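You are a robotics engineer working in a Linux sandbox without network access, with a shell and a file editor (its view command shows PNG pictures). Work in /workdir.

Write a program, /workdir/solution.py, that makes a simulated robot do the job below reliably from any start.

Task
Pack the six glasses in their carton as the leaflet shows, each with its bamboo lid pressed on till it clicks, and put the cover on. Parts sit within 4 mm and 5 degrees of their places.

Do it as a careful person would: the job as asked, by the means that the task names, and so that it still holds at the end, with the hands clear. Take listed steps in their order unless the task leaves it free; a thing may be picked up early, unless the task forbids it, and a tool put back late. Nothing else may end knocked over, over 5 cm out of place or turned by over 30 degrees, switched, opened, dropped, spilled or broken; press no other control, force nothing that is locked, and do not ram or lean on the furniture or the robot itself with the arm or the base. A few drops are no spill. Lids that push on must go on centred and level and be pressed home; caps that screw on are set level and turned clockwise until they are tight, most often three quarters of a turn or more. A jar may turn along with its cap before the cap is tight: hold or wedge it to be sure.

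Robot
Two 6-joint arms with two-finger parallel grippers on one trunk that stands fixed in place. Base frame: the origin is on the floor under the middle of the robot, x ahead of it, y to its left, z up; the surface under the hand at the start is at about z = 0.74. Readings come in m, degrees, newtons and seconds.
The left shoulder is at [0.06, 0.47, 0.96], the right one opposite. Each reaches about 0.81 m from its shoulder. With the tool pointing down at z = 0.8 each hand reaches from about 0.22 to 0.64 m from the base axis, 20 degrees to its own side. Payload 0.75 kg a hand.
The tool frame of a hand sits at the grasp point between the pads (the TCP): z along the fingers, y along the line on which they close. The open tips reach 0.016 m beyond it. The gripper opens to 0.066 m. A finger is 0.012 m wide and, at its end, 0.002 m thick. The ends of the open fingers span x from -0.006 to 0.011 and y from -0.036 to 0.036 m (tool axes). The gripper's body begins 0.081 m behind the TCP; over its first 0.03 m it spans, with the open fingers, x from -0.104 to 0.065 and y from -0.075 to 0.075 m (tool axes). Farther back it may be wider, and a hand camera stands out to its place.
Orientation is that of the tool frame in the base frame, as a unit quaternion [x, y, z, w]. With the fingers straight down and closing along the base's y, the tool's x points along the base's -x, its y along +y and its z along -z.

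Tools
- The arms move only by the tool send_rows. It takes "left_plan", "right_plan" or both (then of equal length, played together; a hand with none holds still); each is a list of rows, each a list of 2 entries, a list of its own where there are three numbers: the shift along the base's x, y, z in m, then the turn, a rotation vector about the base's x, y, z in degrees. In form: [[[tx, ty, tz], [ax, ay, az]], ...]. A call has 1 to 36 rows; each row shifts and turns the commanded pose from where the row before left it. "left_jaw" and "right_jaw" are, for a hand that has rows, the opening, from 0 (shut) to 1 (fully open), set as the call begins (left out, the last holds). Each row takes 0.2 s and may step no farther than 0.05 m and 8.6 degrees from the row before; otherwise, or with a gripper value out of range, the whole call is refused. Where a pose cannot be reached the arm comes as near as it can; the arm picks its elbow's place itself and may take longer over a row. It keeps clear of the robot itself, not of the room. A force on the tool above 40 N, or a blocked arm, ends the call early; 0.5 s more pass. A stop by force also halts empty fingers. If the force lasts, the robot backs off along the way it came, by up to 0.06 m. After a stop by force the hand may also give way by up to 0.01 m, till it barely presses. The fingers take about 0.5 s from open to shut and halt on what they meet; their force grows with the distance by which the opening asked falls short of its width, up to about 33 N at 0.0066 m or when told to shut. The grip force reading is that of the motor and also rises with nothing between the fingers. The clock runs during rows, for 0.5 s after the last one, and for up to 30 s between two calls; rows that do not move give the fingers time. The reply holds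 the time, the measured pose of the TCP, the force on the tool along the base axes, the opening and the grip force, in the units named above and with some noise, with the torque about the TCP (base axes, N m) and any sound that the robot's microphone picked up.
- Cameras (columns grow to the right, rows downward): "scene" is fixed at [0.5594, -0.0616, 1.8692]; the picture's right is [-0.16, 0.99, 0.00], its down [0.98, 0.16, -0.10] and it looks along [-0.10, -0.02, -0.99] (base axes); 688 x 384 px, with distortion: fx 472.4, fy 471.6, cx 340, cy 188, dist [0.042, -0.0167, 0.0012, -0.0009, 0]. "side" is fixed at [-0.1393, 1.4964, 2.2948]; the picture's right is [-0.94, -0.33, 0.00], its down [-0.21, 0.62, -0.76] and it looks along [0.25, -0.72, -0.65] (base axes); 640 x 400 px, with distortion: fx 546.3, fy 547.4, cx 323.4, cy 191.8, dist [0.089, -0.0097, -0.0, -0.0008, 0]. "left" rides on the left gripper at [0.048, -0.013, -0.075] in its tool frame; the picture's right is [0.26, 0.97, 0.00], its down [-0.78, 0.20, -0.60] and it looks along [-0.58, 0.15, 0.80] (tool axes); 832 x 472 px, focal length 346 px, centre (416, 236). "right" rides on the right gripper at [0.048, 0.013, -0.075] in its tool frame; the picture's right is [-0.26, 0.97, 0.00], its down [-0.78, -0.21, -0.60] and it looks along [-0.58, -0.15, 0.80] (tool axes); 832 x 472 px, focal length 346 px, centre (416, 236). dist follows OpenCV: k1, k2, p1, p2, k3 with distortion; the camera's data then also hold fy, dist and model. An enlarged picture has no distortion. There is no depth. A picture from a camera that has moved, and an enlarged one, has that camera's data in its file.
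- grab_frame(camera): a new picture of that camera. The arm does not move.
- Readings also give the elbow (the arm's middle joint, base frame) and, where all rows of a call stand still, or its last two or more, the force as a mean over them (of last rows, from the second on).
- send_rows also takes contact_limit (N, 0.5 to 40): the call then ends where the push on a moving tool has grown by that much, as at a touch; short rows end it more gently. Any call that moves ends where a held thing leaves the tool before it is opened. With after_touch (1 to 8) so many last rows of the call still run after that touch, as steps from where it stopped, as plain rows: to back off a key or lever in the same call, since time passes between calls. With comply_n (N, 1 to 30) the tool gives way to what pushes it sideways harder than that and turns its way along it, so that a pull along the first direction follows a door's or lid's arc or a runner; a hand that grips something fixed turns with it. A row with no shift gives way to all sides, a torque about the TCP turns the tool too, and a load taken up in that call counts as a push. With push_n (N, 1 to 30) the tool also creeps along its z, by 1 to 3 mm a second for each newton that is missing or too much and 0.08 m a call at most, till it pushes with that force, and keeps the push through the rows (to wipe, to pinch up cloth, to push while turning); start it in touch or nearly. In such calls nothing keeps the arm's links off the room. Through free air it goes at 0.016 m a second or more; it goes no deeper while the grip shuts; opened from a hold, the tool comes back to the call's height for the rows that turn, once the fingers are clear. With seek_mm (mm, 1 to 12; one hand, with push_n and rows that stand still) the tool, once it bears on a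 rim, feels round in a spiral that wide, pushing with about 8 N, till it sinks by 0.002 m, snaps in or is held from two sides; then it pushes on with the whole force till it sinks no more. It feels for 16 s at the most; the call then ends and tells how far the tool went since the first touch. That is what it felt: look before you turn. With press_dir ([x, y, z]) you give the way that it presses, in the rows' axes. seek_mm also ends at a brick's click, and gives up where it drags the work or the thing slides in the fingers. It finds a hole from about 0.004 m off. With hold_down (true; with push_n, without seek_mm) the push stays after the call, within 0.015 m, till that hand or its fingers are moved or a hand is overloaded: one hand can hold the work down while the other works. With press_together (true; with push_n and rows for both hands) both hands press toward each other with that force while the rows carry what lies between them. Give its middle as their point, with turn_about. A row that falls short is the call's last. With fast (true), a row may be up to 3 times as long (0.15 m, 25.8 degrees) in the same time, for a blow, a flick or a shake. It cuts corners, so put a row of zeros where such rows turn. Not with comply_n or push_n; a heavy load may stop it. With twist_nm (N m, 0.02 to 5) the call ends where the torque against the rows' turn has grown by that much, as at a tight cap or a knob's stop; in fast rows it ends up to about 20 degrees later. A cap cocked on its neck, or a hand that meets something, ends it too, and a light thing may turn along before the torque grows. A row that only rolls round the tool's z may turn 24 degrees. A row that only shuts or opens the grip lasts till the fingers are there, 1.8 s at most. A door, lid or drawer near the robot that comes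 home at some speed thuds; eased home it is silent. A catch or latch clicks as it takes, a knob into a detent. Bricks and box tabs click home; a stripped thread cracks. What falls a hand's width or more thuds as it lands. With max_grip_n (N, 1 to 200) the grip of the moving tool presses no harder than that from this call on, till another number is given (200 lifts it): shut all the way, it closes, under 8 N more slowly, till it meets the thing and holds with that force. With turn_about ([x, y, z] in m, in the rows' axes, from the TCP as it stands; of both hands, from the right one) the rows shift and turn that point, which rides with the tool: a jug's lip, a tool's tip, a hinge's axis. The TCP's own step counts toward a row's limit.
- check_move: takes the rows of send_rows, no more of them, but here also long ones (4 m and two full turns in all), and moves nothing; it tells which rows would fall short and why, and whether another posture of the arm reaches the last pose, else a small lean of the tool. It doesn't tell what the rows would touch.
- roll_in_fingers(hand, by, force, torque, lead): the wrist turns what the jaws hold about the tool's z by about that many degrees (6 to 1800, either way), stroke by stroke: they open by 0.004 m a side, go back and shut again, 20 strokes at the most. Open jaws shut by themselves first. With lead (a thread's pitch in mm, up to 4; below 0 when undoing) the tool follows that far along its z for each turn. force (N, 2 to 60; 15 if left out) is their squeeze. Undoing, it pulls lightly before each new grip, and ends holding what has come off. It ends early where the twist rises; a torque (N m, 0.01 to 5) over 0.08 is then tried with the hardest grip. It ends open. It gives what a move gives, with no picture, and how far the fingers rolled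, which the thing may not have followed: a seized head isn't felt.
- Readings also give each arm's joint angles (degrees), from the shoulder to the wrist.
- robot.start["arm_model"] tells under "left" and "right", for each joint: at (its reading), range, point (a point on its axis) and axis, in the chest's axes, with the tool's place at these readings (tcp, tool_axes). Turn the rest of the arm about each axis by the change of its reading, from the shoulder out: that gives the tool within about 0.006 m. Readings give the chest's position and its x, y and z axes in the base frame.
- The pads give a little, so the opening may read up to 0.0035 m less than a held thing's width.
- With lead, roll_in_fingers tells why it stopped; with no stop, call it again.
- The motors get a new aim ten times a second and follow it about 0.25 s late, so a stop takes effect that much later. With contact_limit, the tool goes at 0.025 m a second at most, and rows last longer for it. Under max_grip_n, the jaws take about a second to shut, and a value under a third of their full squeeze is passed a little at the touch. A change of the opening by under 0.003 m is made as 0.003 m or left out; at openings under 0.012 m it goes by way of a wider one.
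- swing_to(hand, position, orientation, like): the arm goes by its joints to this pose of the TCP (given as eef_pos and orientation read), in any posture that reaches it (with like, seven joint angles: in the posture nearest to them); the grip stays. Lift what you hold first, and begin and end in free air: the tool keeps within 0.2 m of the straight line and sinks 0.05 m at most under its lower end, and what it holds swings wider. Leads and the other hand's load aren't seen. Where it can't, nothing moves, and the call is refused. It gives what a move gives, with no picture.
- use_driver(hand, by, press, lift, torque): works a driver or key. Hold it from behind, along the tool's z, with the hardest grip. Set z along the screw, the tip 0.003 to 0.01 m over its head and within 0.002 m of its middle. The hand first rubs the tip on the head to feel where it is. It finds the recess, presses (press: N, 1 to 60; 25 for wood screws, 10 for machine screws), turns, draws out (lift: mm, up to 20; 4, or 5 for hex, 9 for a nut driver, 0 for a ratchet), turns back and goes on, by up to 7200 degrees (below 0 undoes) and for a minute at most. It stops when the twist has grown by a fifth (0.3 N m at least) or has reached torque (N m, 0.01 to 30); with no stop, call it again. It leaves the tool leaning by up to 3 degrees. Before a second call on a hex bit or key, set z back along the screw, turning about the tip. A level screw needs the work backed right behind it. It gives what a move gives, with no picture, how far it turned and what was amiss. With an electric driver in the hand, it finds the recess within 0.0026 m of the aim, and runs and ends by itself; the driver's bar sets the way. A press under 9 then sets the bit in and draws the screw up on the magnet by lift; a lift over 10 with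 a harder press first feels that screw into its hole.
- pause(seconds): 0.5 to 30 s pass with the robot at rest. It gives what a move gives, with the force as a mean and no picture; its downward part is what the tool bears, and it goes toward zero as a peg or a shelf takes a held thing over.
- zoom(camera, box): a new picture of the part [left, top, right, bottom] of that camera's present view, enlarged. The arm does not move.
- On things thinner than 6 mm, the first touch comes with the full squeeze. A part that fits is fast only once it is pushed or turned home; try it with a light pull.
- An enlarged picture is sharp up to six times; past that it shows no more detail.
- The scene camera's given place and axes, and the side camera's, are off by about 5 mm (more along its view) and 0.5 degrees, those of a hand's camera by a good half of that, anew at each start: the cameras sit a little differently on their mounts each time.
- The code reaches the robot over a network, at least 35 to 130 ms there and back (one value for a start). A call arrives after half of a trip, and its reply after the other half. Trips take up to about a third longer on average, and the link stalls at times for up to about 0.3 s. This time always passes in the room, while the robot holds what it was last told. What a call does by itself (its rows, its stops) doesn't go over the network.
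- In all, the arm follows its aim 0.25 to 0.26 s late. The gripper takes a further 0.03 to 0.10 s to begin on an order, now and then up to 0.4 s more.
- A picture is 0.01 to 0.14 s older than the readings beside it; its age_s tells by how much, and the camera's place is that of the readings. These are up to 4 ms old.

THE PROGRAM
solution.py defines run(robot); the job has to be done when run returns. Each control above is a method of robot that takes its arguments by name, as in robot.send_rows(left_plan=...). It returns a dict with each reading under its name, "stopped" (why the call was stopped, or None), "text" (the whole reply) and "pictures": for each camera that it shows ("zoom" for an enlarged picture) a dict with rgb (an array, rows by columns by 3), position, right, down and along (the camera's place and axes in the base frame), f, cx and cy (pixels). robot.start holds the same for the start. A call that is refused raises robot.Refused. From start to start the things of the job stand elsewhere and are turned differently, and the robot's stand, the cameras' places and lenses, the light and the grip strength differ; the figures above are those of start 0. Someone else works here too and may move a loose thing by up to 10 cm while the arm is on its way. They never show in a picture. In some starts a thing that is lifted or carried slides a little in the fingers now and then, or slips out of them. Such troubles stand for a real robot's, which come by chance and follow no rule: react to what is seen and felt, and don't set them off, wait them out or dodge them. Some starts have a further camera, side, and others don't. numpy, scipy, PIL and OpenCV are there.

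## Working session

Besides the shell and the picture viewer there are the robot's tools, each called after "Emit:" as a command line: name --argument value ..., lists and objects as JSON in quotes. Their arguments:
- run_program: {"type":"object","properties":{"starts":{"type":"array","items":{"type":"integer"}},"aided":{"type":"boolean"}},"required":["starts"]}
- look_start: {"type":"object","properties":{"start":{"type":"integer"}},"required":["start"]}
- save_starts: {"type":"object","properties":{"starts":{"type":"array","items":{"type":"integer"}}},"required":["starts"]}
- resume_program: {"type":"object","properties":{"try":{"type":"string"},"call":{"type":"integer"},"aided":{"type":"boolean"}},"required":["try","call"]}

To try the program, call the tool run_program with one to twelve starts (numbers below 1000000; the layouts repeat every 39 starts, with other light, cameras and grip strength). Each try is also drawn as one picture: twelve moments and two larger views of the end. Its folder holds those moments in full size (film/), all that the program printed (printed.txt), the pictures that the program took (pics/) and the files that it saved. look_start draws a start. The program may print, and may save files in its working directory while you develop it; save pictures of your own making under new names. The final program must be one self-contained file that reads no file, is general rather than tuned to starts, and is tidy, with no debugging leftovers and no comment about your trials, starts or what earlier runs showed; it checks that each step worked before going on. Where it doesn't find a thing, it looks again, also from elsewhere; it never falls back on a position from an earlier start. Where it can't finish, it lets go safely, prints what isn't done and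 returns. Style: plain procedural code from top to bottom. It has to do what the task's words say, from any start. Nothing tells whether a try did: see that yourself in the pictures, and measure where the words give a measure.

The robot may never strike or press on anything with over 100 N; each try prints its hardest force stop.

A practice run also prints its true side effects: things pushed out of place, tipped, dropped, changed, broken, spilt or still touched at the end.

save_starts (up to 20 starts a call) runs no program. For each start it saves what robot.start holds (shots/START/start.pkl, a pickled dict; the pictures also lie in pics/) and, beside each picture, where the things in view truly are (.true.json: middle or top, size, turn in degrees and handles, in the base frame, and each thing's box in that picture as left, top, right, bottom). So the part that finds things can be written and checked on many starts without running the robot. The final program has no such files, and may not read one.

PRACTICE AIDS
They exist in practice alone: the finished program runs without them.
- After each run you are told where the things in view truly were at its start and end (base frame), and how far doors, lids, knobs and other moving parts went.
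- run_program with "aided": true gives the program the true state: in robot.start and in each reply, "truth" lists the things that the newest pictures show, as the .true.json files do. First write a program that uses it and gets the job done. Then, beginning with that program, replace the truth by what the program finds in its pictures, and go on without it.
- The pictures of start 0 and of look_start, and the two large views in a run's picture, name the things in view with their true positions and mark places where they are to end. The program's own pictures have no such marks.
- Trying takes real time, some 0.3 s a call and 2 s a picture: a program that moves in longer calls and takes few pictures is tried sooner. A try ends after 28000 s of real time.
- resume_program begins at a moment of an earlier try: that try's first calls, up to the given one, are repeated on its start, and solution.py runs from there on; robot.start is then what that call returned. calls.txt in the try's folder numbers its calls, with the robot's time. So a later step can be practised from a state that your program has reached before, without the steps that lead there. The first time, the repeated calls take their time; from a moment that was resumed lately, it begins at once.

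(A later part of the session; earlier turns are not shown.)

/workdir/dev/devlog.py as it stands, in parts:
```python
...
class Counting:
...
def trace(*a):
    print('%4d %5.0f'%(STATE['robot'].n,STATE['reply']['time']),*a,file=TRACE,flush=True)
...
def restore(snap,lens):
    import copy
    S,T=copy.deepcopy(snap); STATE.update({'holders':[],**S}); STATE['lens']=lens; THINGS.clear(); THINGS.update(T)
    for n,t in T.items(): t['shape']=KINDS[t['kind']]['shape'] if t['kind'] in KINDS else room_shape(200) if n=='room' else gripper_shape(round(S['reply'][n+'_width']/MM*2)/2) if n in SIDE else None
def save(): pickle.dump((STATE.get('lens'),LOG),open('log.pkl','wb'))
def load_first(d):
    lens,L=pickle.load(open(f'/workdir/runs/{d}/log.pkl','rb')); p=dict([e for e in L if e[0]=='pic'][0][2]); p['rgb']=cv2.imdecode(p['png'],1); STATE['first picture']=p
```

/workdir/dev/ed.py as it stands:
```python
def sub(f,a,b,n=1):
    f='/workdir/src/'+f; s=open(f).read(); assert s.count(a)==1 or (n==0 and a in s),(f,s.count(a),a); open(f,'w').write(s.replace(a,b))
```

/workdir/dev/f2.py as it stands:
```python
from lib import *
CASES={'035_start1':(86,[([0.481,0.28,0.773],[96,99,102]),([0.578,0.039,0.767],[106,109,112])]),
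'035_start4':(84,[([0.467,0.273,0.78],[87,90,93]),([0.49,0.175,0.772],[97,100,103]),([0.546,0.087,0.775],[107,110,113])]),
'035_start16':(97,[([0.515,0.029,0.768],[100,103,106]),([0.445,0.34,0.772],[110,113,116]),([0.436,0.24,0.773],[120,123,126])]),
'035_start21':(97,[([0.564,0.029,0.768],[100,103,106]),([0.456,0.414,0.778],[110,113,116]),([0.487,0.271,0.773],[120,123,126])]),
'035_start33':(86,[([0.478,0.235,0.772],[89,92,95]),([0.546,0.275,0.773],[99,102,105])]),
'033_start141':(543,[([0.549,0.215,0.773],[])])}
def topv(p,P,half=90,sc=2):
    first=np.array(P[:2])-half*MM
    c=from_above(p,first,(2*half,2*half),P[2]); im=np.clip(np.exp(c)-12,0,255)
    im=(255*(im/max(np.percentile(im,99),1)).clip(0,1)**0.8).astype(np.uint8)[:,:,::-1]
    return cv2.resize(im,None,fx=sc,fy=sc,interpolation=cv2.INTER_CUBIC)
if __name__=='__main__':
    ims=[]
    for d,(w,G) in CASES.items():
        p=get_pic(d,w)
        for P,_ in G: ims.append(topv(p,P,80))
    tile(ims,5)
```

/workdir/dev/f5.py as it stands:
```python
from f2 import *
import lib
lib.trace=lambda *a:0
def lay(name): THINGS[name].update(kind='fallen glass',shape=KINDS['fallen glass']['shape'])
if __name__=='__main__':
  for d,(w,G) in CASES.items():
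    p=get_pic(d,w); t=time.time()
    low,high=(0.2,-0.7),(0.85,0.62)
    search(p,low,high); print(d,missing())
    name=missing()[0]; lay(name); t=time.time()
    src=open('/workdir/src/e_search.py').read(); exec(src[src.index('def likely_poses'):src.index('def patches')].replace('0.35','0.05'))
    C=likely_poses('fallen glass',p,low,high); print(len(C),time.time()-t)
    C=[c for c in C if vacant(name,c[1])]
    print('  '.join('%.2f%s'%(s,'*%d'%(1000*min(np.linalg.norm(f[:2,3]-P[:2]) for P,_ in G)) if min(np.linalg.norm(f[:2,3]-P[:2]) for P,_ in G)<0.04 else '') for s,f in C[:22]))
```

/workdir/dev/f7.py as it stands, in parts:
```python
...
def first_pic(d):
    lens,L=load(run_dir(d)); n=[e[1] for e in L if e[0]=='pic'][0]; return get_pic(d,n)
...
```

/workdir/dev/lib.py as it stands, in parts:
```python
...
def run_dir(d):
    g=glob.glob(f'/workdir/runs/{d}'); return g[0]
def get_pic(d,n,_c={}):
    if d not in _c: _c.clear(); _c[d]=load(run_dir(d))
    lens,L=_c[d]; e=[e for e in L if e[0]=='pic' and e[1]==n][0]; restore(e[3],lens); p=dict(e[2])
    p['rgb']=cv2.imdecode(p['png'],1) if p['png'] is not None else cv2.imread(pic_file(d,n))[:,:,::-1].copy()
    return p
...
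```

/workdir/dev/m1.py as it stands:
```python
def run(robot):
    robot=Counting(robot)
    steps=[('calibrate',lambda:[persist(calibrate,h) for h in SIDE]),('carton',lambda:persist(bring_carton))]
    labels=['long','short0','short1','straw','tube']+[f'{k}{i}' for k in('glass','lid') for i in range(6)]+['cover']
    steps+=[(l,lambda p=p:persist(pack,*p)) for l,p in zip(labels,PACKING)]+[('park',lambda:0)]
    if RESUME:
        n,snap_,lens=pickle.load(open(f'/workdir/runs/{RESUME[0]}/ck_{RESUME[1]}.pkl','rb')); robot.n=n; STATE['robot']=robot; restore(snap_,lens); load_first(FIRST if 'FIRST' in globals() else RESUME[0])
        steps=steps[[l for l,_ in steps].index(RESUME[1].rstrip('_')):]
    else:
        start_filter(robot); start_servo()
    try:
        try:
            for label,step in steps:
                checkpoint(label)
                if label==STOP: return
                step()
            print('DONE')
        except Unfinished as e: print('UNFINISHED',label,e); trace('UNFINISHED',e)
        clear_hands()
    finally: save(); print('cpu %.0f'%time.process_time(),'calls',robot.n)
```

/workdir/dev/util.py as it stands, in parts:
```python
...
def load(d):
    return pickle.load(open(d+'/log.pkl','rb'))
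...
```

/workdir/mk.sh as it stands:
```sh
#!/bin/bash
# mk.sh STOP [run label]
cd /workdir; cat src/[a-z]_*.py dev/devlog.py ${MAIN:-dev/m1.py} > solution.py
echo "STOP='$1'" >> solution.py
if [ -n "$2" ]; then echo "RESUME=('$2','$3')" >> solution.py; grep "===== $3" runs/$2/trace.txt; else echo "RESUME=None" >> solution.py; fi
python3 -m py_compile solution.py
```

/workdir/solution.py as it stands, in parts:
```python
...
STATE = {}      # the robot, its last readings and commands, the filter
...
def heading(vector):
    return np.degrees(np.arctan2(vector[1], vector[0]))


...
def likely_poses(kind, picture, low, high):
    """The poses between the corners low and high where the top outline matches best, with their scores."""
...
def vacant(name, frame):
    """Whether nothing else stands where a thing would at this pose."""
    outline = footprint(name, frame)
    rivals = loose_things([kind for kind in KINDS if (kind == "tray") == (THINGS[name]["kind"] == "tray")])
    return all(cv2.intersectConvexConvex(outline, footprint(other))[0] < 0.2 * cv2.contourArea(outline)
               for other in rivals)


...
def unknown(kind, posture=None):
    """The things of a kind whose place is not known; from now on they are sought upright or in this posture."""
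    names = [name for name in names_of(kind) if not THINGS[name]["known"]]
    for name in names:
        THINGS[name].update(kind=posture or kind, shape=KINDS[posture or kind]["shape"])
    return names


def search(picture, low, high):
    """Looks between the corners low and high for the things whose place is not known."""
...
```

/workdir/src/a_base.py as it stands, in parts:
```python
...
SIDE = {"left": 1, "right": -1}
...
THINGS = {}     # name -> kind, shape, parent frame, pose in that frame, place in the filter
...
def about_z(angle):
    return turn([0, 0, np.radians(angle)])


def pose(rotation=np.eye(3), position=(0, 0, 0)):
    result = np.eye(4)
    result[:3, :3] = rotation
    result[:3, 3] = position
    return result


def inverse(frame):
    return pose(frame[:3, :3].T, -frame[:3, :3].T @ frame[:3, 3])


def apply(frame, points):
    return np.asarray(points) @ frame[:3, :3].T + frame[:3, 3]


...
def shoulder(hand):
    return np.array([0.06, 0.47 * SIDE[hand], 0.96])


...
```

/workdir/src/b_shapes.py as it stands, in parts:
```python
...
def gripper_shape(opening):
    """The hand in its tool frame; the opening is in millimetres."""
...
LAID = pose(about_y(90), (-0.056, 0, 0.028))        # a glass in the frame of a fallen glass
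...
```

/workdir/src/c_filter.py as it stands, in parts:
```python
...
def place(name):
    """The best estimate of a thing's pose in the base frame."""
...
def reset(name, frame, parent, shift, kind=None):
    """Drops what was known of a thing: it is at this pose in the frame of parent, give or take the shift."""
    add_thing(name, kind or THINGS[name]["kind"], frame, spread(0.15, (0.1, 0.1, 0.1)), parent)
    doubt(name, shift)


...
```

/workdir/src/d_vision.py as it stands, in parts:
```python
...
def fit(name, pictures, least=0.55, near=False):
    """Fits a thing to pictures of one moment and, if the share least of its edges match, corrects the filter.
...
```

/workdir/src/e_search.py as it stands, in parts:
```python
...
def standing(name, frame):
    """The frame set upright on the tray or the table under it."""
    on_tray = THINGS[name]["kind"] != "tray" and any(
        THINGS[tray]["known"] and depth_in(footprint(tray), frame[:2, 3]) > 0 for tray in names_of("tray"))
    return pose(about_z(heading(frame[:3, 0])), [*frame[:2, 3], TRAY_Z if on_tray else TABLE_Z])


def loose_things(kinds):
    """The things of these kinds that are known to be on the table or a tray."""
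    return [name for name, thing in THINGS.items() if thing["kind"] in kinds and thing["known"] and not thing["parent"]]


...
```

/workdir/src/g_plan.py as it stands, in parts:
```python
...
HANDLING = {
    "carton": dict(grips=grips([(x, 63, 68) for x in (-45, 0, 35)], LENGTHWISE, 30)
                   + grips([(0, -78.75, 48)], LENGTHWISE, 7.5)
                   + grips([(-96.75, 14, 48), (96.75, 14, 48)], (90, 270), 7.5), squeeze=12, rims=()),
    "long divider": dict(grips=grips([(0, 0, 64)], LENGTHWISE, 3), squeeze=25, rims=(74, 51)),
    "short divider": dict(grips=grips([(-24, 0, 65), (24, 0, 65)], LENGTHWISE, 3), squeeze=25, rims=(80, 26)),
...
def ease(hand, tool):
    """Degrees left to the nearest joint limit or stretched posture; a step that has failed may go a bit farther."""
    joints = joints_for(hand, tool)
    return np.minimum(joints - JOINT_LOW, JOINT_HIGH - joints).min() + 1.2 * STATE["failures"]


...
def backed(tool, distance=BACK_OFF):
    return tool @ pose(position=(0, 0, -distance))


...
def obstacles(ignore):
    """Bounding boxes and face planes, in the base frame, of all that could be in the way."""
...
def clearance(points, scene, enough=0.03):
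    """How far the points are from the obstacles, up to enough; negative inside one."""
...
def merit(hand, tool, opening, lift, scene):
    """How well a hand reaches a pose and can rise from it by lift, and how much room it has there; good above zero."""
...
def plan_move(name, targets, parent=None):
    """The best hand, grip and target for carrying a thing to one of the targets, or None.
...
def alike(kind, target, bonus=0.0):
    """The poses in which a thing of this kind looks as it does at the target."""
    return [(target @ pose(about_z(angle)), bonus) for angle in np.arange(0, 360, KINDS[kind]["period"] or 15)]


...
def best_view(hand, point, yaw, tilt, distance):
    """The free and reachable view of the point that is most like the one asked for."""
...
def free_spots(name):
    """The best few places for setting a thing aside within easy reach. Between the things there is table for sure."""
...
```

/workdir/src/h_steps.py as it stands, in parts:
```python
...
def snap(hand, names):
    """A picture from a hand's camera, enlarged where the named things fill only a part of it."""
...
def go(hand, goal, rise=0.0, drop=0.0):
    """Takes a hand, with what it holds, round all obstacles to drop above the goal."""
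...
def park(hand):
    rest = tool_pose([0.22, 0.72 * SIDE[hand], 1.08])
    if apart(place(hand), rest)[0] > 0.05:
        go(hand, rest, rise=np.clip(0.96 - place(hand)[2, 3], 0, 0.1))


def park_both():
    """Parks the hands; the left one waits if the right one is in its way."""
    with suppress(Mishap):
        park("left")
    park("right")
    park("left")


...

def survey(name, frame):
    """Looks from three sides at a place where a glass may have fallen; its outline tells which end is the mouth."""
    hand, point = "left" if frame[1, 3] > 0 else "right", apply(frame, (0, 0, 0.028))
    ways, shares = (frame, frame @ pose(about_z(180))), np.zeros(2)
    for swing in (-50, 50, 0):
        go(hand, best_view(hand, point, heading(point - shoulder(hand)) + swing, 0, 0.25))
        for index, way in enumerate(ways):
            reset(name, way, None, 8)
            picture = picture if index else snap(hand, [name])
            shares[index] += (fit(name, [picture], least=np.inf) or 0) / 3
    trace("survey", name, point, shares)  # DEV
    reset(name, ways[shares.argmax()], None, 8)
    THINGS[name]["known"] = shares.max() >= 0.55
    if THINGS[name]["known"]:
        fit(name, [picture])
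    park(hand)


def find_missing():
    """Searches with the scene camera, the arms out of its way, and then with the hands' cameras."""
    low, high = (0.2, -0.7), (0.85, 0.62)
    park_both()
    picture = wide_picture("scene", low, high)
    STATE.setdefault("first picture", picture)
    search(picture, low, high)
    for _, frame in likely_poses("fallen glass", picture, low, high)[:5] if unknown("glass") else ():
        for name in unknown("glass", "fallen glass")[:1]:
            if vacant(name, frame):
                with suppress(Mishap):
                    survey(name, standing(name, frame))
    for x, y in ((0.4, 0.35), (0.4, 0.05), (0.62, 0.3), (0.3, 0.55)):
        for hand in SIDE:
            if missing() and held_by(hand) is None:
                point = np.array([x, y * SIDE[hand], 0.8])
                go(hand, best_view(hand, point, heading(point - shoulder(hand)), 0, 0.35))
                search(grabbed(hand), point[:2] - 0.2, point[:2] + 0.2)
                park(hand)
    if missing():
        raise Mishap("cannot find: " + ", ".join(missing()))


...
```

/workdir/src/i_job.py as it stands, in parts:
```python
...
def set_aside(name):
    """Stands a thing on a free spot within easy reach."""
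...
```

Emit:
resume_program --try "033_start141" --call 543

```text
start 141: the program ran to its end; ended at 1212 s after 198 calls; force stops 0; side effects: none; picture: runs/036_start141/film.png
truly, at the start (base frame, m): six-cell carton middle [0.405, -0.104, 0.779], turned -17.0 degrees; small can glass middle [0.47, 0.295, 0.801], turned 91.0 degrees; small can glass middle [0.472, 0.2, 0.801], turned 131.0 degrees; small can glass middle [0.473, 0.105, 0.801], turned 171.0 degrees; small can glass middle [0.556, 0.296, 0.801], turned -149.0 degrees; small can glass middle [0.562, 0.134, 0.801], turned -8.0 degrees; small can glass middle [0.679, 0.236, 0.796], turned 169.0 degrees; long divider middle [0.385, -0.385, 0.785], turned -90.0 degrees; short divider middle [0.347, -0.385, 0.785], turned -90.0 degrees; short divider middle [0.309, -0.385, 0.785], turned -90.0 degrees; straw box middle [0.51, -0.532, 0.795], turned 0.0 degrees; brush tube middle [0.35, -0.525, 0.801], turned 90.0 degrees; carton cover middle [0.51, -0.38, 0.796], turned -90.0 degrees; small bamboo lid middle [0.384, 0.293, 0.753], turned 91.0 degrees; small bamboo lid middle [0.386, 0.198, 0.753], turned 146.0 degrees; small bamboo lid middle [0.387, 0.103, 0.753], turned -159.0 degrees
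truly, at the end (base frame, m): six-cell carton middle [0.356, -0.064, 0.779], turned -180.0 degrees; small can glass middle [0.42, -0.081, 0.8], turned 121.0 degrees; small can glass middle [0.357, -0.081, 0.8], turned 161.0 degrees; small can glass middle [0.357, -0.019, 0.8], turned 171.0 degrees; small can glass middle [0.549, 0.215, 0.773], turned -176.0 degrees; small can glass middle [0.561, 0.132, 0.801], turned -8.0 degrees; small can glass middle [0.679, 0.236, 0.796], turned 169.0 degrees; long divider middle [0.356, -0.05, 0.784], turned 0.0 degrees; short divider middle [0.324, -0.05, 0.784], turned 90.0 degrees; short divider middle [0.388, -0.05, 0.784], turned 90.0 degrees; straw box middle [0.371, -0.125, 0.794], turned 180.0 degrees; brush tube middle [0.276, -0.127, 0.8], turned -76.0 degrees; carton cover middle [0.51, -0.38, 0.796], turned -90.0 degrees; small bamboo lid middle [0.384, 0.293, 0.753], turned 91.0 degrees; small bamboo lid middle [0.386, 0.198, 0.753], turned 146.0 degrees; small bamboo lid middle [0.387, 0.103, 0.753], turned -159.0 degrees
UNFINISHED glass3 cannot find: glass 5
cpu 37 calls 741
```

```bash
cd /workdir && head -30 runs/036_start141/trace.txt | cut -c1-160
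```

```text
 543   736 ===== glass3
 552   736 glass 0.80 0.80 0.78
 554   748 glass
 557   757 glass
 560   767 glass 0.49
 563   778 glass
 566   789 glass
 569   800 glass
 572   808 glass
 575   814 glass
 576   817 MISHAP cannot find: glass 5
 585   817 glass 0.80 0.79 0.77
 587   827 glass
 590   835 glass
 593   845 glass 0.65
 596   857 glass 0.58
 599   868 glass
 602   878 glass
 605   886 glass
 608   893 glass
 609   896 MISHAP cannot find: glass 5
 618   896 glass 0.81 0.80 0.77
 620   906 glass
 623   914 glass
 626   924 glass 0.55
 629   936 glass
 632   947 glass
 635   957 glass
 638   965 glass
 641   971 glass
```

```bash
cd /workdir/dev && grep -n "load_first" ../solution.py; cat > g2.py <<'E'
from f2 import *
from f7 import first_pic
p0=first_pic('033_start141'); p=get_pic('036_start141',552); STATE['first picture']=p0
low,high=(0.2,-0.7),(0.85,0.62)
search(p,low,high)
C=likely_poses('fallen glass',p,low,high); name=unknown('glass','fallen glass')[0]
for s,f in C[:12]: print('%.2f'%s,f[:2,3],heading(f[:3,0]),vacant(name,f))
E
python3 g2.py
```

```text
1890:def load_first(d):
1898:        n,snap_,lens=pickle.load(open(f'/workdir/runs/{RESUME[0]}/ck_{RESUME[1]}.pkl','rb')); robot.n=n; STATE['robot']=robot; restore(snap_,lens); load_first(FIRST if 'FIRST' in globals() else RESUME[0])
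0.60 [ 0.395 -0.02 ] 0.0 False
0.59 [ 0.295 -0.054] 90.0 False
0.55 [ 0.329 -0.081] 0.0 False
0.54 [ 0.409 -0.02 ] 0.0 False
0.53 [ 0.301 -0.04 ] 90.0 False
0.53 [ 0.411 -0.085] 0.0 False
0.53 [ 0.393 -0.085] 180.0 False
0.53 [ 0.279 -0.054] -90.00000000000001 False
0.52 [ 0.436 -0.046] 90.0 False
0.52 [ 0.279 -0.097] 88.0 False
0.51 [0.554 0.214] 90.0 True
0.51 [ 0.36  -0.083] 180.0 False
```

```bash
cd /workdir/dev && python3 - <<'E'
from ed import sub
sub('h_steps.py','''    for _, frame in likely_poses("fallen glass", picture, low, high)[:5] if unknown("glass") else ():
        for name in unknown("glass", "fallen glass")[:1]:
            if vacant(name, frame):
                with suppress(Mishap):
                    survey(name, standing(name, frame))
''','''    for name in unknown("glass", "fallen glass"):
        spots = [frame for _, frame in likely_poses("fallen glass", picture, low, high) if vacant(name, frame)]
        any(survey(name, standing(name, spot)) for spot in spots[:4])
''')
s=open('/workdir/src/h_steps.py').read()
a=s[s.index('def survey'):s.index('def find_missing')]
sub('h_steps.py',a,'''def survey(name, frame):
    """Looks from three sides whether a fallen glass lies at this pose; its outline tells which end is the mouth."""
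    hand, point = "left" if frame[1, 3] > 0 else "right", apply(frame, (0, 0, 0.028))
    ways, shares = (frame, frame @ pose(about_z(180))), np.zeros(2)
    for swing in (-50, 50, 0):
        with suppress(Mishap):
            go(hand, best_view(hand, point, heading(point - shoulder(hand)) + swing, 0, 0.25))
        reset(name, frame, None, 8)
        picture = snap(hand, [name])
        for index, way in enumerate(ways):
            reset(name, way, None, 8)
            shares[index] += (fit(name, [picture], least=np.inf) or 0) / 3
        THINGS[name]["known"] = False
    trace("survey", name, point, shares)  # DEV
    if shares.max() >= 0.55:
        reset(name, ways[shares.argmax()], None, 8)
        fit(name, [picture])
    park(hand)
    return THINGS[name]["known"]


''')
E
cd .. && ./mk.sh lid0 033_start141 glass3_
```

```text
(no output)
```

Emit:
resume_program --try "033_start141" --call 543

```text
start 141: the program ran to its end; ended at 995 s after 190 calls; force stops 0; side effects: none; picture: runs/037_start141/film.png
truly, at the start (base frame, m): six-cell carton middle [0.405, -0.104, 0.779], turned -17.0 degrees; small can glass middle [0.47, 0.295, 0.801], turned 91.0 degrees; small can glass middle [0.472, 0.2, 0.801], turned 131.0 degrees; small can glass middle [0.473, 0.105, 0.801], turned 171.0 degrees; small can glass middle [0.556, 0.296, 0.801], turned -149.0 degrees; small can glass middle [0.562, 0.134, 0.801], turned -8.0 degrees; small can glass middle [0.679, 0.236, 0.796], turned 169.0 degrees; long divider middle [0.385, -0.385, 0.785], turned -90.0 degrees; short divider middle [0.347, -0.385, 0.785], turned -90.0 degrees; short divider middle [0.309, -0.385, 0.785], turned -90.0 degrees; straw box middle [0.51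, -0.532, 0.795], turned 0.0 degrees; brush tube middle [0.35, -0.525, 0.801], turned 90.0 degrees; carton cover middle [0.51, -0.38, 0.796], turned -90.0 degrees; small bamboo lid middle [0.384, 0.293, 0.753], turned 91.0 degrees; small bamboo lid middle [0.386, 0.198, 0.753], turned 146.0 degrees; small bamboo lid middle [0.387, 0.103, 0.753], turned -159.0 degrees
truly, at the end (base frame, m): six-cell carton middle [0.356, -0.064, 0.779], turned -180.0 degrees; small can glass middle [0.42, -0.081, 0.8], turned 121.0 degrees; small can glass middle [0.357, -0.081, 0.8], turned 161.0 degrees; small can glass middle [0.357, -0.019, 0.8], turned 171.0 degrees; small can glass middle [0.294, -0.02, 0.8], turned -168.0 degrees; small can glass middle [0.418, -0.018, 0.8], turned -8.0 degrees; small can glass middle [0.294, -0.082, 0.8], turned 139.0 degrees; long divider middle [0.356, -0.05, 0.784], turned 0.0 degrees; short divider middle [0.324, -0.05, 0.784], turned 90.0 degrees; short divider middle [0.388, -0.05, 0.784], turned 90.0 degrees; straw box middle [0.371, -0.125, 0.794], turned 180.0 degrees; brush tube middle [0.276, -0.127, 0.8], turned -76.0 degrees; carton cover middle [0.51, -0.38, 0.796], turned -90.0 degrees; small bamboo lid middle [0.384, 0.293, 0.753], turned 91.0 degrees; small bamboo lid middle [0.386, 0.198, 0.753], turned 146.0 degrees; small bamboo lid middle [0.387, 0.103, 0.753], turned -159.0 degrees
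cpu 19 calls 733
```

```bash
cd /workdir && grep -n -E "survey|=====|plan|MISHAP|check" runs/037_start141/trace.txt | cut -c1-150; sed -n '/===== glass5/,$p' runs/037_start141/trace.txt | cut -c1-170 | head -32
```

```text
1: 543   736 ===== glass3
3: 558   758 survey glass 5 [0.55 0.21 0.77] [0.64 0.79]
4: 559   765 plan glass 1 left tilt 20.0 score 0.54 yaw -30 to -30
31: 608   827 ===== glass4
32: 612   827 check can:80 cor:100 gl5:73 gl6:87 li1:- li2:- li3:100 li4:98 li5:98 li6:100 
33: 612   827 plan glass 6 left tilt 30.0 score 0.58 yaw -15 to -45
58: 662   890 ===== glass5
59: 666   890 check can:82 cor:99 gl5:69 li1:98 li2:97 li3:99 li4:100 li5:100 li6:98 
60: 666   890 plan glass 5 left tilt 26.0 score 1.28 yaw -87 to -93
73: 686   932 plan glass 5 left tilt 10.0 score 1.23 yaw -27 to -45
98: 733   995 ===== lid0
 662   890 ===== glass5
 666   890 check can:82 cor:99 gl5:69 li1:98 li2:97 li3:99 li4:100 li5:100 li6:98 
 666   890 plan glass 5 left tilt 26.0 score 1.28 yaw -87 to -93
 670   907  look left glass 5:0.81
 672   909  look left glass 5:0.74
 673   912  at grip [-0.2  1.  -0.1]
 674   913  width 54.8 26.2
 676   916  look left glass 5:0.63
 678   922  look left glass 5:0.82
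 678   922   off 1.2 height 24.2 lean 89.6 Fz -2.2 slip [ 0.95 -0.07  1.03] [ 1.55  0.15 -0.36]
 680   926   push 1.5 [ 1.34 -0.73] 0.2
 681   926  look left glass 5:0.82
 681   926   off 1.6 height -0.7 lean 89.9 Fz 0.2 slip [ 0.94 -0.09  1.06] [ 1.79  0.25 -0.42]
 686   932  look left glass 5:0.77
 686   932 placed glass 5 off 51.1 height -26.0 lean 0.0
 686   932 plan glass 5 left tilt 10.0 score 1.23 yaw -27 to -45
 690   945  look left glass 5:0.95
 692   948  look left glass 5:0.93
 693   950  at grip [0.8 0.4 1.2]
 694   951  width 54.6 26.8
 696   954  look left glass 5:0.80
 699   960  look left right carton:0.93 glass 5:0.84
 699   960   off 3.4 height 99.0 lean 0.3 Fz -2.4 slip [ 0.1   0.15 -1.05] [ 0.51 -0.5  -0.  ]
 702   962  look left right carton:0.96 glass 5:0.81
 702   962   off 0.9 height 77.8 lean 0.1 Fz -1.3 slip [ 0.28  0.17 -1.15] [ 0.53 -0.47  0.01]
 705   965  look left right carton:0.94 glass 5:0.85
 705   965   off 1.1 height 71.7 lean 0.2 Fz -2.0 slip [ 0.38  0.17 -1.25] [ 0.48 -0.34  0.02]
 710   969  look left right carton:0.96 glass 5:0.82
 710   969   off 0.1 height 73.4 lean 0.1 Fz -1.1 slip [ 0.44  0.16 -1.33] [ 0.35 -0.19  0.04]
 713   972  look left right carton:0.96 glass 5:0.77
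 713   972   off 0.8 height 63.8 lean 0.3 Fz -1.6 slip [ 0.46  0.16 -1.61] [ 0.3  -0.06  0.05]
 719   980  look left right carton:0.95 glass 5:0.80
```

View /workdir/runs/037_start141/film.png

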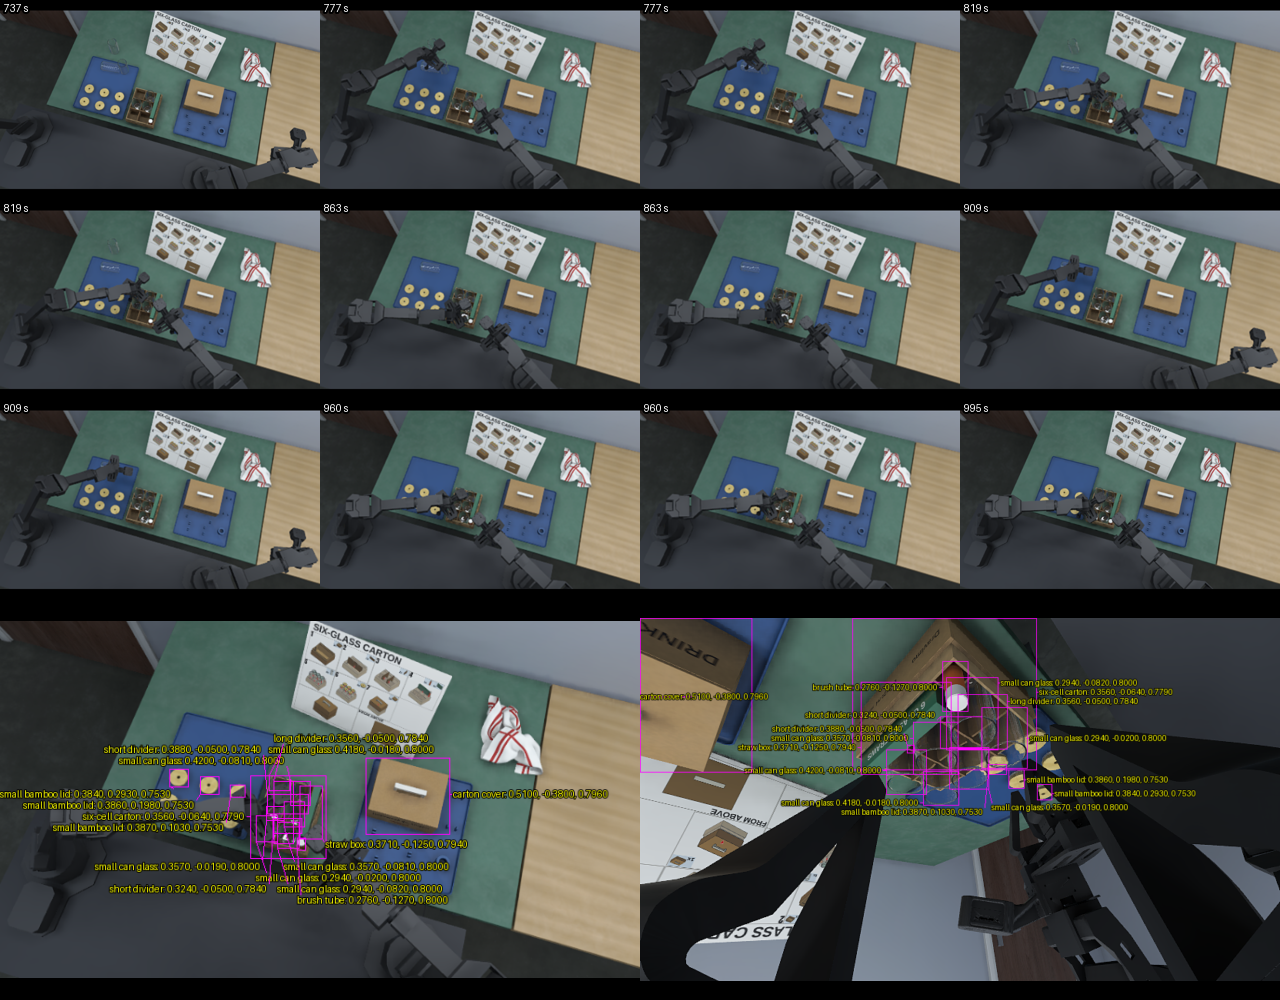

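```bash
cd /workdir && cat > dev/m6.py <<'E'
def run(robot):
    d=[d for d in CASES if abs(pickle.load(open(f'/workdir/runs/{d}/ck_dropped.pkl','rb'))[1][0]['reply']['time']-robot.start['time'])<0.5][0]
    n,snap_,lens=pickle.load(open(f'/workdir/runs/{d}/ck_dropped.pkl','rb')); robot=Counting(robot,n); STATE['robot']=robot; restore(snap_,lens); load_first(d)
    try:
        for k in range(6):
            STATE['failures']=0
            try: find_missing() if k==0 else park_both()
            except Mishap as e: trace('MISHAP',e)
            for name in loose_things(['fallen glass']):
                try: set_aside(name); print('stood',name)
                except Mishap as e: trace('MISHAP',e); print('MISHAP',e)
            if k>=1 or not loose_things(['fallen glass']): break
        park_both()
    finally: save()
CASES=['035_start1','035_start4','035_start16','035_start21','035_start33']
E
MAIN=dev/m6.py ./mk.sh none; grep dropped runs/035_start*/trace.txt
```

```text
runs/035_start1/trace.txt:  77   204 ===== dropped
runs/035_start10/trace.txt:  53   118 ===== dropped
runs/035_start16/trace.txt:  85   214 ===== dropped
runs/035_start21/trace.txt:  85   207 ===== dropped
runs/035_start33/trace.txt:  77   210 ===== dropped
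runs/035_start4/trace.txt:  75   209 ===== dropped
```

Emit:
resume_program --try "035_start4" --call 75

```text
start 4: the program ran to its end; ended at 408 s after 80 calls; force stops 0; side effects: none; picture: runs/038_start4/film.png
truly, at the start (base frame, m): six-cell carton middle [0.44, -0.032, 0.779], turned 104.0 degrees; small can glass middle [0.477, 0.364, 0.801], turned 88.0 degrees; small can glass middle [0.473, 0.269, 0.801], turned 128.0 degrees; small can glass middle [0.469, 0.174, 0.801], turned 168.0 degrees; small can glass middle [0.563, 0.361, 0.801], turned -152.0 degrees; small can glass middle [0.675, 0.261, 0.796], turned 69.0 degrees; small can glass middle [0.555, 0.171, 0.801], turned -72.0 degrees; long divider middle [0.385, -0.335, 0.785], turned -90.0 degrees; short divider middle [0.347, -0.335, 0.785], turned -90.0 degrees; short divider middle [0.309, -0.335, 0.785], turned -90.0 degrees; straw box middle [0.51, -0.482, 0.795], turned 0.0 degrees; brush tube middle [0.35, -0.475, 0.801], turned 90.0 degrees; carton cover middle [0.51, -0.33, 0.796], turned -90.0 degrees; small bamboo lid middle [0.391, 0.368, 0.753], turned 88.0 degrees; small bamboo lid middle [0.387, 0.273, 0.753], turned 143.0 degrees; small bamboo lid middle [0.383, 0.178, 0.753], turned -162.0 degrees
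truly, at the end (base frame, m): six-cell carton middle [0.438, -0.032, 0.779], turned 105.0 degrees; small can glass middle [0.606, -0.02, 0.796], turned 1.0 degrees; small can glass middle [0.488, 0.25, 0.801], turned 17.0 degrees; small can glass middle [0.546, 0.087, 0.775], turned 55.0 degrees; small can glass middle [0.563, 0.361, 0.801], turned -152.0 degrees; small can glass middle [0.675, 0.261, 0.796], turned 69.0 degrees; small can glass middle [0.555, 0.171, 0.801], turned -72.0 degrees; long divider middle [0.385, -0.335, 0.785], turned -90.0 degrees; short divider middle [0.347, -0.335, 0.785], turned -90.0 degrees; short divider middle [0.309, -0.335, 0.785], turned -90.0 degrees; straw box middle [0.51, -0.482, 0.795], turned 0.0 degrees; brush tube middle [0.35, -0.475, 0.801], turned 90.0 degrees; carton cover middle [0.51, -0.33, 0.796], turned -90.0 degrees; small bamboo lid middle [0.391, 0.368, 0.753], turned 88.0 degrees; small bamboo lid middle [0.387, 0.273, 0.753], turned 141.0 degrees; small bamboo lid middle [0.383, 0.178, 0.753], turned -162.0 degrees
MISHAP the glass 1 cannot be moved
stood glass 3
MISHAP the glass 6 cannot be moved
stood glass 1
MISHAP the glass 6 cannot be moved
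```

Emit:
resume_program --try "035_start16" --call 85

```text
start 16: the program ran to its end; ended at 337 s after 55 calls; force stops 0; side effects: none; picture: runs/039_start16/film.png
truly, at the start (base frame, m): six-cell carton middle [0.466, -0.07, 0.779], turned -21.0 degrees; small can glass middle [0.464, 0.339, 0.801], turned 90.0 degrees; small can glass middle [0.464, 0.244, 0.801], turned 130.0 degrees; small can glass middle [0.464, 0.149, 0.801], turned 170.0 degrees; small can glass middle [0.55, 0.339, 0.801], turned -150.0 degrees; small can glass middle [0.55, 0.244, 0.801], turned -110.0 degrees; small can glass middle [0.736, 0.246, 0.796], turned -32.0 degrees; long divider middle [0.385, -0.335, 0.785], turned -90.0 degrees; short divider middle [0.347, -0.335, 0.785], turned -90.0 degrees; short divider middle [0.309, -0.335, 0.785], turned -90.0 degrees; straw box middle [0.51, -0.482, 0.795], turned 0.0 degrees; brush tube middle [0.35, -0.475, 0.801], turned 90.0 degrees; carton cover middle [0.51, -0.33, 0.796], turned -90.0 degrees; small bamboo lid middle [0.378, 0.338, 0.753], turned 90.0 degrees; small bamboo lid middle [0.378, 0.244, 0.753], turned 145.0 degrees; small bamboo lid middle [0.378, 0.149, 0.753], turned -160.0 degrees
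truly, at the end (base frame, m): six-cell carton middle [0.466, -0.07, 0.779], turned -21.0 degrees; small can glass middle [0.515, 0.029, 0.768], turned 69.0 degrees; small can glass middle [0.445, 0.34, 0.772], turned 36.0 degrees; small can glass middle [0.485, 0.17, 0.801], turned -133.0 degrees; small can glass middle [0.55, 0.339, 0.801], turned -150.0 degrees; small can glass middle [0.55, 0.244, 0.801], turned -110.0 degrees; small can glass middle [0.736, 0.246, 0.796], turned -32.0 degrees; long divider middle [0.385, -0.335, 0.785], turned -90.0 degrees; short divider middle [0.347, -0.335, 0.785], turned -90.0 degrees; short divider middle [0.309, -0.335, 0.785], turned -90.0 degrees; straw box middle [0.51, -0.482, 0.795], turned 0.0 degrees; brush tube middle [0.35, -0.475, 0.801], turned 90.0 degrees; carton cover middle [0.51, -0.33, 0.796], turned -90.0 degrees; small bamboo lid middle [0.374, 0.336, 0.753], turned 87.0 degrees; small bamboo lid middle [0.376, 0.243, 0.753], turned 145.0 degrees; small bamboo lid middle [0.378, 0.148, 0.753], turned -160.0 degrees
MISHAP the glass 1 cannot be moved
stood glass 2
MISHAP the glass 4 cannot be moved
MISHAP the glass 1 cannot be moved
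MISHAP the glass 4 cannot be moved
```

Emit:
resume_program --try "035_start21" --call 85

```text
start 21: the program ran to its end; ended at 384 s after 80 calls; force stops 0; side effects: none; picture: runs/040_start21/film.png
truly, at the start (base frame, m): six-cell carton middle [0.407, 0.027, 0.779], turned 0.0 degrees; small can glass middle [0.461, 0.384, 0.801], turned 90.0 degrees; small can glass middle [0.462, 0.289, 0.801], turned 130.0 degrees; small can glass middle [0.463, 0.194, 0.801], turned 170.0 degrees; small can glass middle [0.547, 0.384, 0.801], turned -150.0 degrees; small can glass middle [0.695, 0.289, 0.796], turned 2.0 degrees; small can glass middle [0.549, 0.194, 0.801], turned -70.0 degrees; long divider middle [0.387, -0.304, 0.785], turned -89.0 degrees; short divider middle [0.349, -0.304, 0.785], turned -89.0 degrees; short divider middle [0.311, -0.305, 0.785], turned -89.0 degrees; straw box middle [0.514, -0.449, 0.795], turned 1.0 degrees; brush tube middle [0.354, -0.444, 0.801], turned 91.0 degrees; carton cover middle [0.512, -0.297, 0.796], turned -89.0 degrees; small bamboo lid middle [0.375, 0.383, 0.753], turned 90.0 degrees; small bamboo lid middle [0.376, 0.288, 0.753], turned 145.0 degrees; small bamboo lid middle [0.377, 0.193, 0.753], turned -160.0 degrees
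truly, at the end (base frame, m): six-cell carton middle [0.404, 0.027, 0.779], turned -1.0 degrees; small can glass middle [0.564, 0.029, 0.768], turned 87.0 degrees; small can glass middle [0.453, 0.364, 0.801], turned -170.0 degrees; small can glass middle [0.468, 0.244, 0.801], turned 180.0 degrees; small can glass middle [0.547, 0.384, 0.801], turned -150.0 degrees; small can glass middle [0.695, 0.289, 0.796], turned 2.0 degrees; small can glass middle [0.549, 0.194, 0.801], turned -70.0 degrees; long divider middle [0.387, -0.304, 0.785], turned -89.0 degrees; short divider middle [0.349, -0.304, 0.785], turned -89.0 degrees; short divider middle [0.311, -0.305, 0.785], turned -89.0 degrees; straw box middle [0.514, -0.449, 0.795], turned 1.0 degrees; brush tube middle [0.354, -0.444, 0.801], turned 91.0 degrees; carton cover middle [0.512, -0.297, 0.796], turned -89.0 degrees; small bamboo lid middle [0.375, 0.383, 0.753], turned 90.0 degrees; small bamboo lid middle [0.376, 0.288, 0.753], turned 145.0 degrees; small bamboo lid middle [0.377, 0.193, 0.753], turned -160.0 degrees
MISHAP the glass 1 cannot be moved
stood glass 2
stood glass 4
MISHAP the glass 1 cannot be moved
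```

```bash
cd /workdir/dev && grep -h -E "survey|plan|at grip|width|look" ../runs/038_start4/trace.txt ../runs/039_start16/trace.txt ../runs/040_start21/trace.txt | grep -E "survey|plan|at grip" | cut -c1-120; cat > g3.py <<'E'
from lib import *
import lib
lib.trace=lambda *a:0
for d in ('038_start4','039_start16','040_start21'):
    lens,L=load(run_dir(d)); n=[e[1] for e in L if e[0]=='pic'][-1]; p=get_pic(d,n); STATE['failures']=0
    for h in SIDE: THINGS[h]['known']=False
    for gone in (0,1):
      if gone:
        for m in loose_things(['glass']): THINGS[m]['known']=False
      for name in loose_things(['fallen glass']):
        f=place(name); scene=obstacles({name,*SIDE}); itself=obstacles(set(THINGS)-{name})
        M=[(merit(h,f@g,66,0.04,scene),min(ease(h,f@g),ease(h,backed(f@g))),h,tl) for h in SIDE for g,tl,w in HANDLING['fallen glass']['grips'] if clearance(apply(f@g,gripper_shape(66)['points']),itself)>=0.003]
        spots=free_spots(name)
        up=plan_move(name,[(t@inverse(LAID),b) for r,s in enumerate(spots) for t,b in alike('glass',s,-0.04*r)[::2]])
        lay=plan_move(name,[(s,0) for s in spots])
        print(d,gone,name,f[:3,3],'yaw %.0f'%heading(f[:3,0]),'grips',len(M),'reachable',sum(m[1]>0 for m in M),'takeable',sum(m[0]>0 for m in M),'best %.2f'%max(M)[0],'spots',len(spots),'up',bool(up),'lay',bool(lay))
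E
python3 g3.py
```

```text
  90   231 survey glass 1 [0.49 0.17 0.77] [0.64 0.82]
  97   257 survey glass 3 [0.46 0.27 0.77] [0.55 0.72]
 104   283 survey glass 6 [0.54 0.08 0.77] [0.68 0.56]
 105   290 plan glass 3 left tilt 30.0 score 0.14 yaw -176 to -56
 116   313  at grip [-1.   1.  -0.1]
 132   352 plan glass 1 left tilt 31.240998703626616 score 0.89 yaw -121 to 52
 138   365  at grip [-0.3 -1.2  0.8]
 103   234 survey glass 1 [0.44 0.34 0.77] [0.67 0.56]
 110   258 survey glass 2 [0.43 0.25 0.77] [0.67 0.57]
 117   284 survey glass 4 [0.51 0.03 0.77] [0.78 0.59]
 118   291 plan glass 2 left tilt 20.0 score 0.17 yaw -247 to 23
 125   306  at grip [1.4 0.1 0.4]
 103   228 survey glass 1 [0.57 0.03 0.77] [0.87 0.64]
 110   254 survey glass 2 [0.5  0.27 0.77] [0.62 0.78]
 117   277 survey glass 4 [0.46 0.41 0.77] [0.72 0.62]
 118   281 plan glass 2 left tilt 10.0 score 1.71 yaw -149 to 31
 127   301  at grip [0.8 0.6 0.9]
 141   330 plan glass 4 left tilt 10.0 score 1.66 yaw 89 to -91
 149   347  at grip [ 0.2  0.7 -0.5]
038_start4 0 glass 6 [0.54  0.082 0.742] yaw 151 grips 440 reachable 65 takeable 0 best -0.02 spots 0 up False lay False
038_start4 1 glass 6 [0.54  0.082 0.742] yaw 151 grips 440 reachable 65 takeable 2 best 0.09 spots 9 up False lay True
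039_start16 0 glass 1 [0.445 0.34  0.744] yaw 128 grips 440 reachable 153 takeable 76 best 1.31 spots 0 up False lay False
039_start16 0 glass 4 [0.517 0.028 0.739] yaw 160 grips 440 reachable 93 takeable 0 best -0.04 spots 0 up False lay False
039_start16 1 glass 1 [0.445 0.34  0.744] yaw 128 grips 440 reachable 153 takeable 132 best 1.31 spots 9 up True lay True
039_start16 1 glass 4 [0.517 0.028 0.739] yaw 160 grips 440 reachable 93 takeable 0 best -0.04 spots 4 up False lay False
040_start21 0 glass 1 [0.564 0.029 0.74 ] yaw 178 grips 440 reachable 79 takeable 3 best 0.37 spots 9 up False lay False
040_start21 1 glass 1 [0.564 0.029 0.74 ] yaw 178 grips 440 reachable 79 takeable 3 best 0.37 spots 10 up True lay True
```

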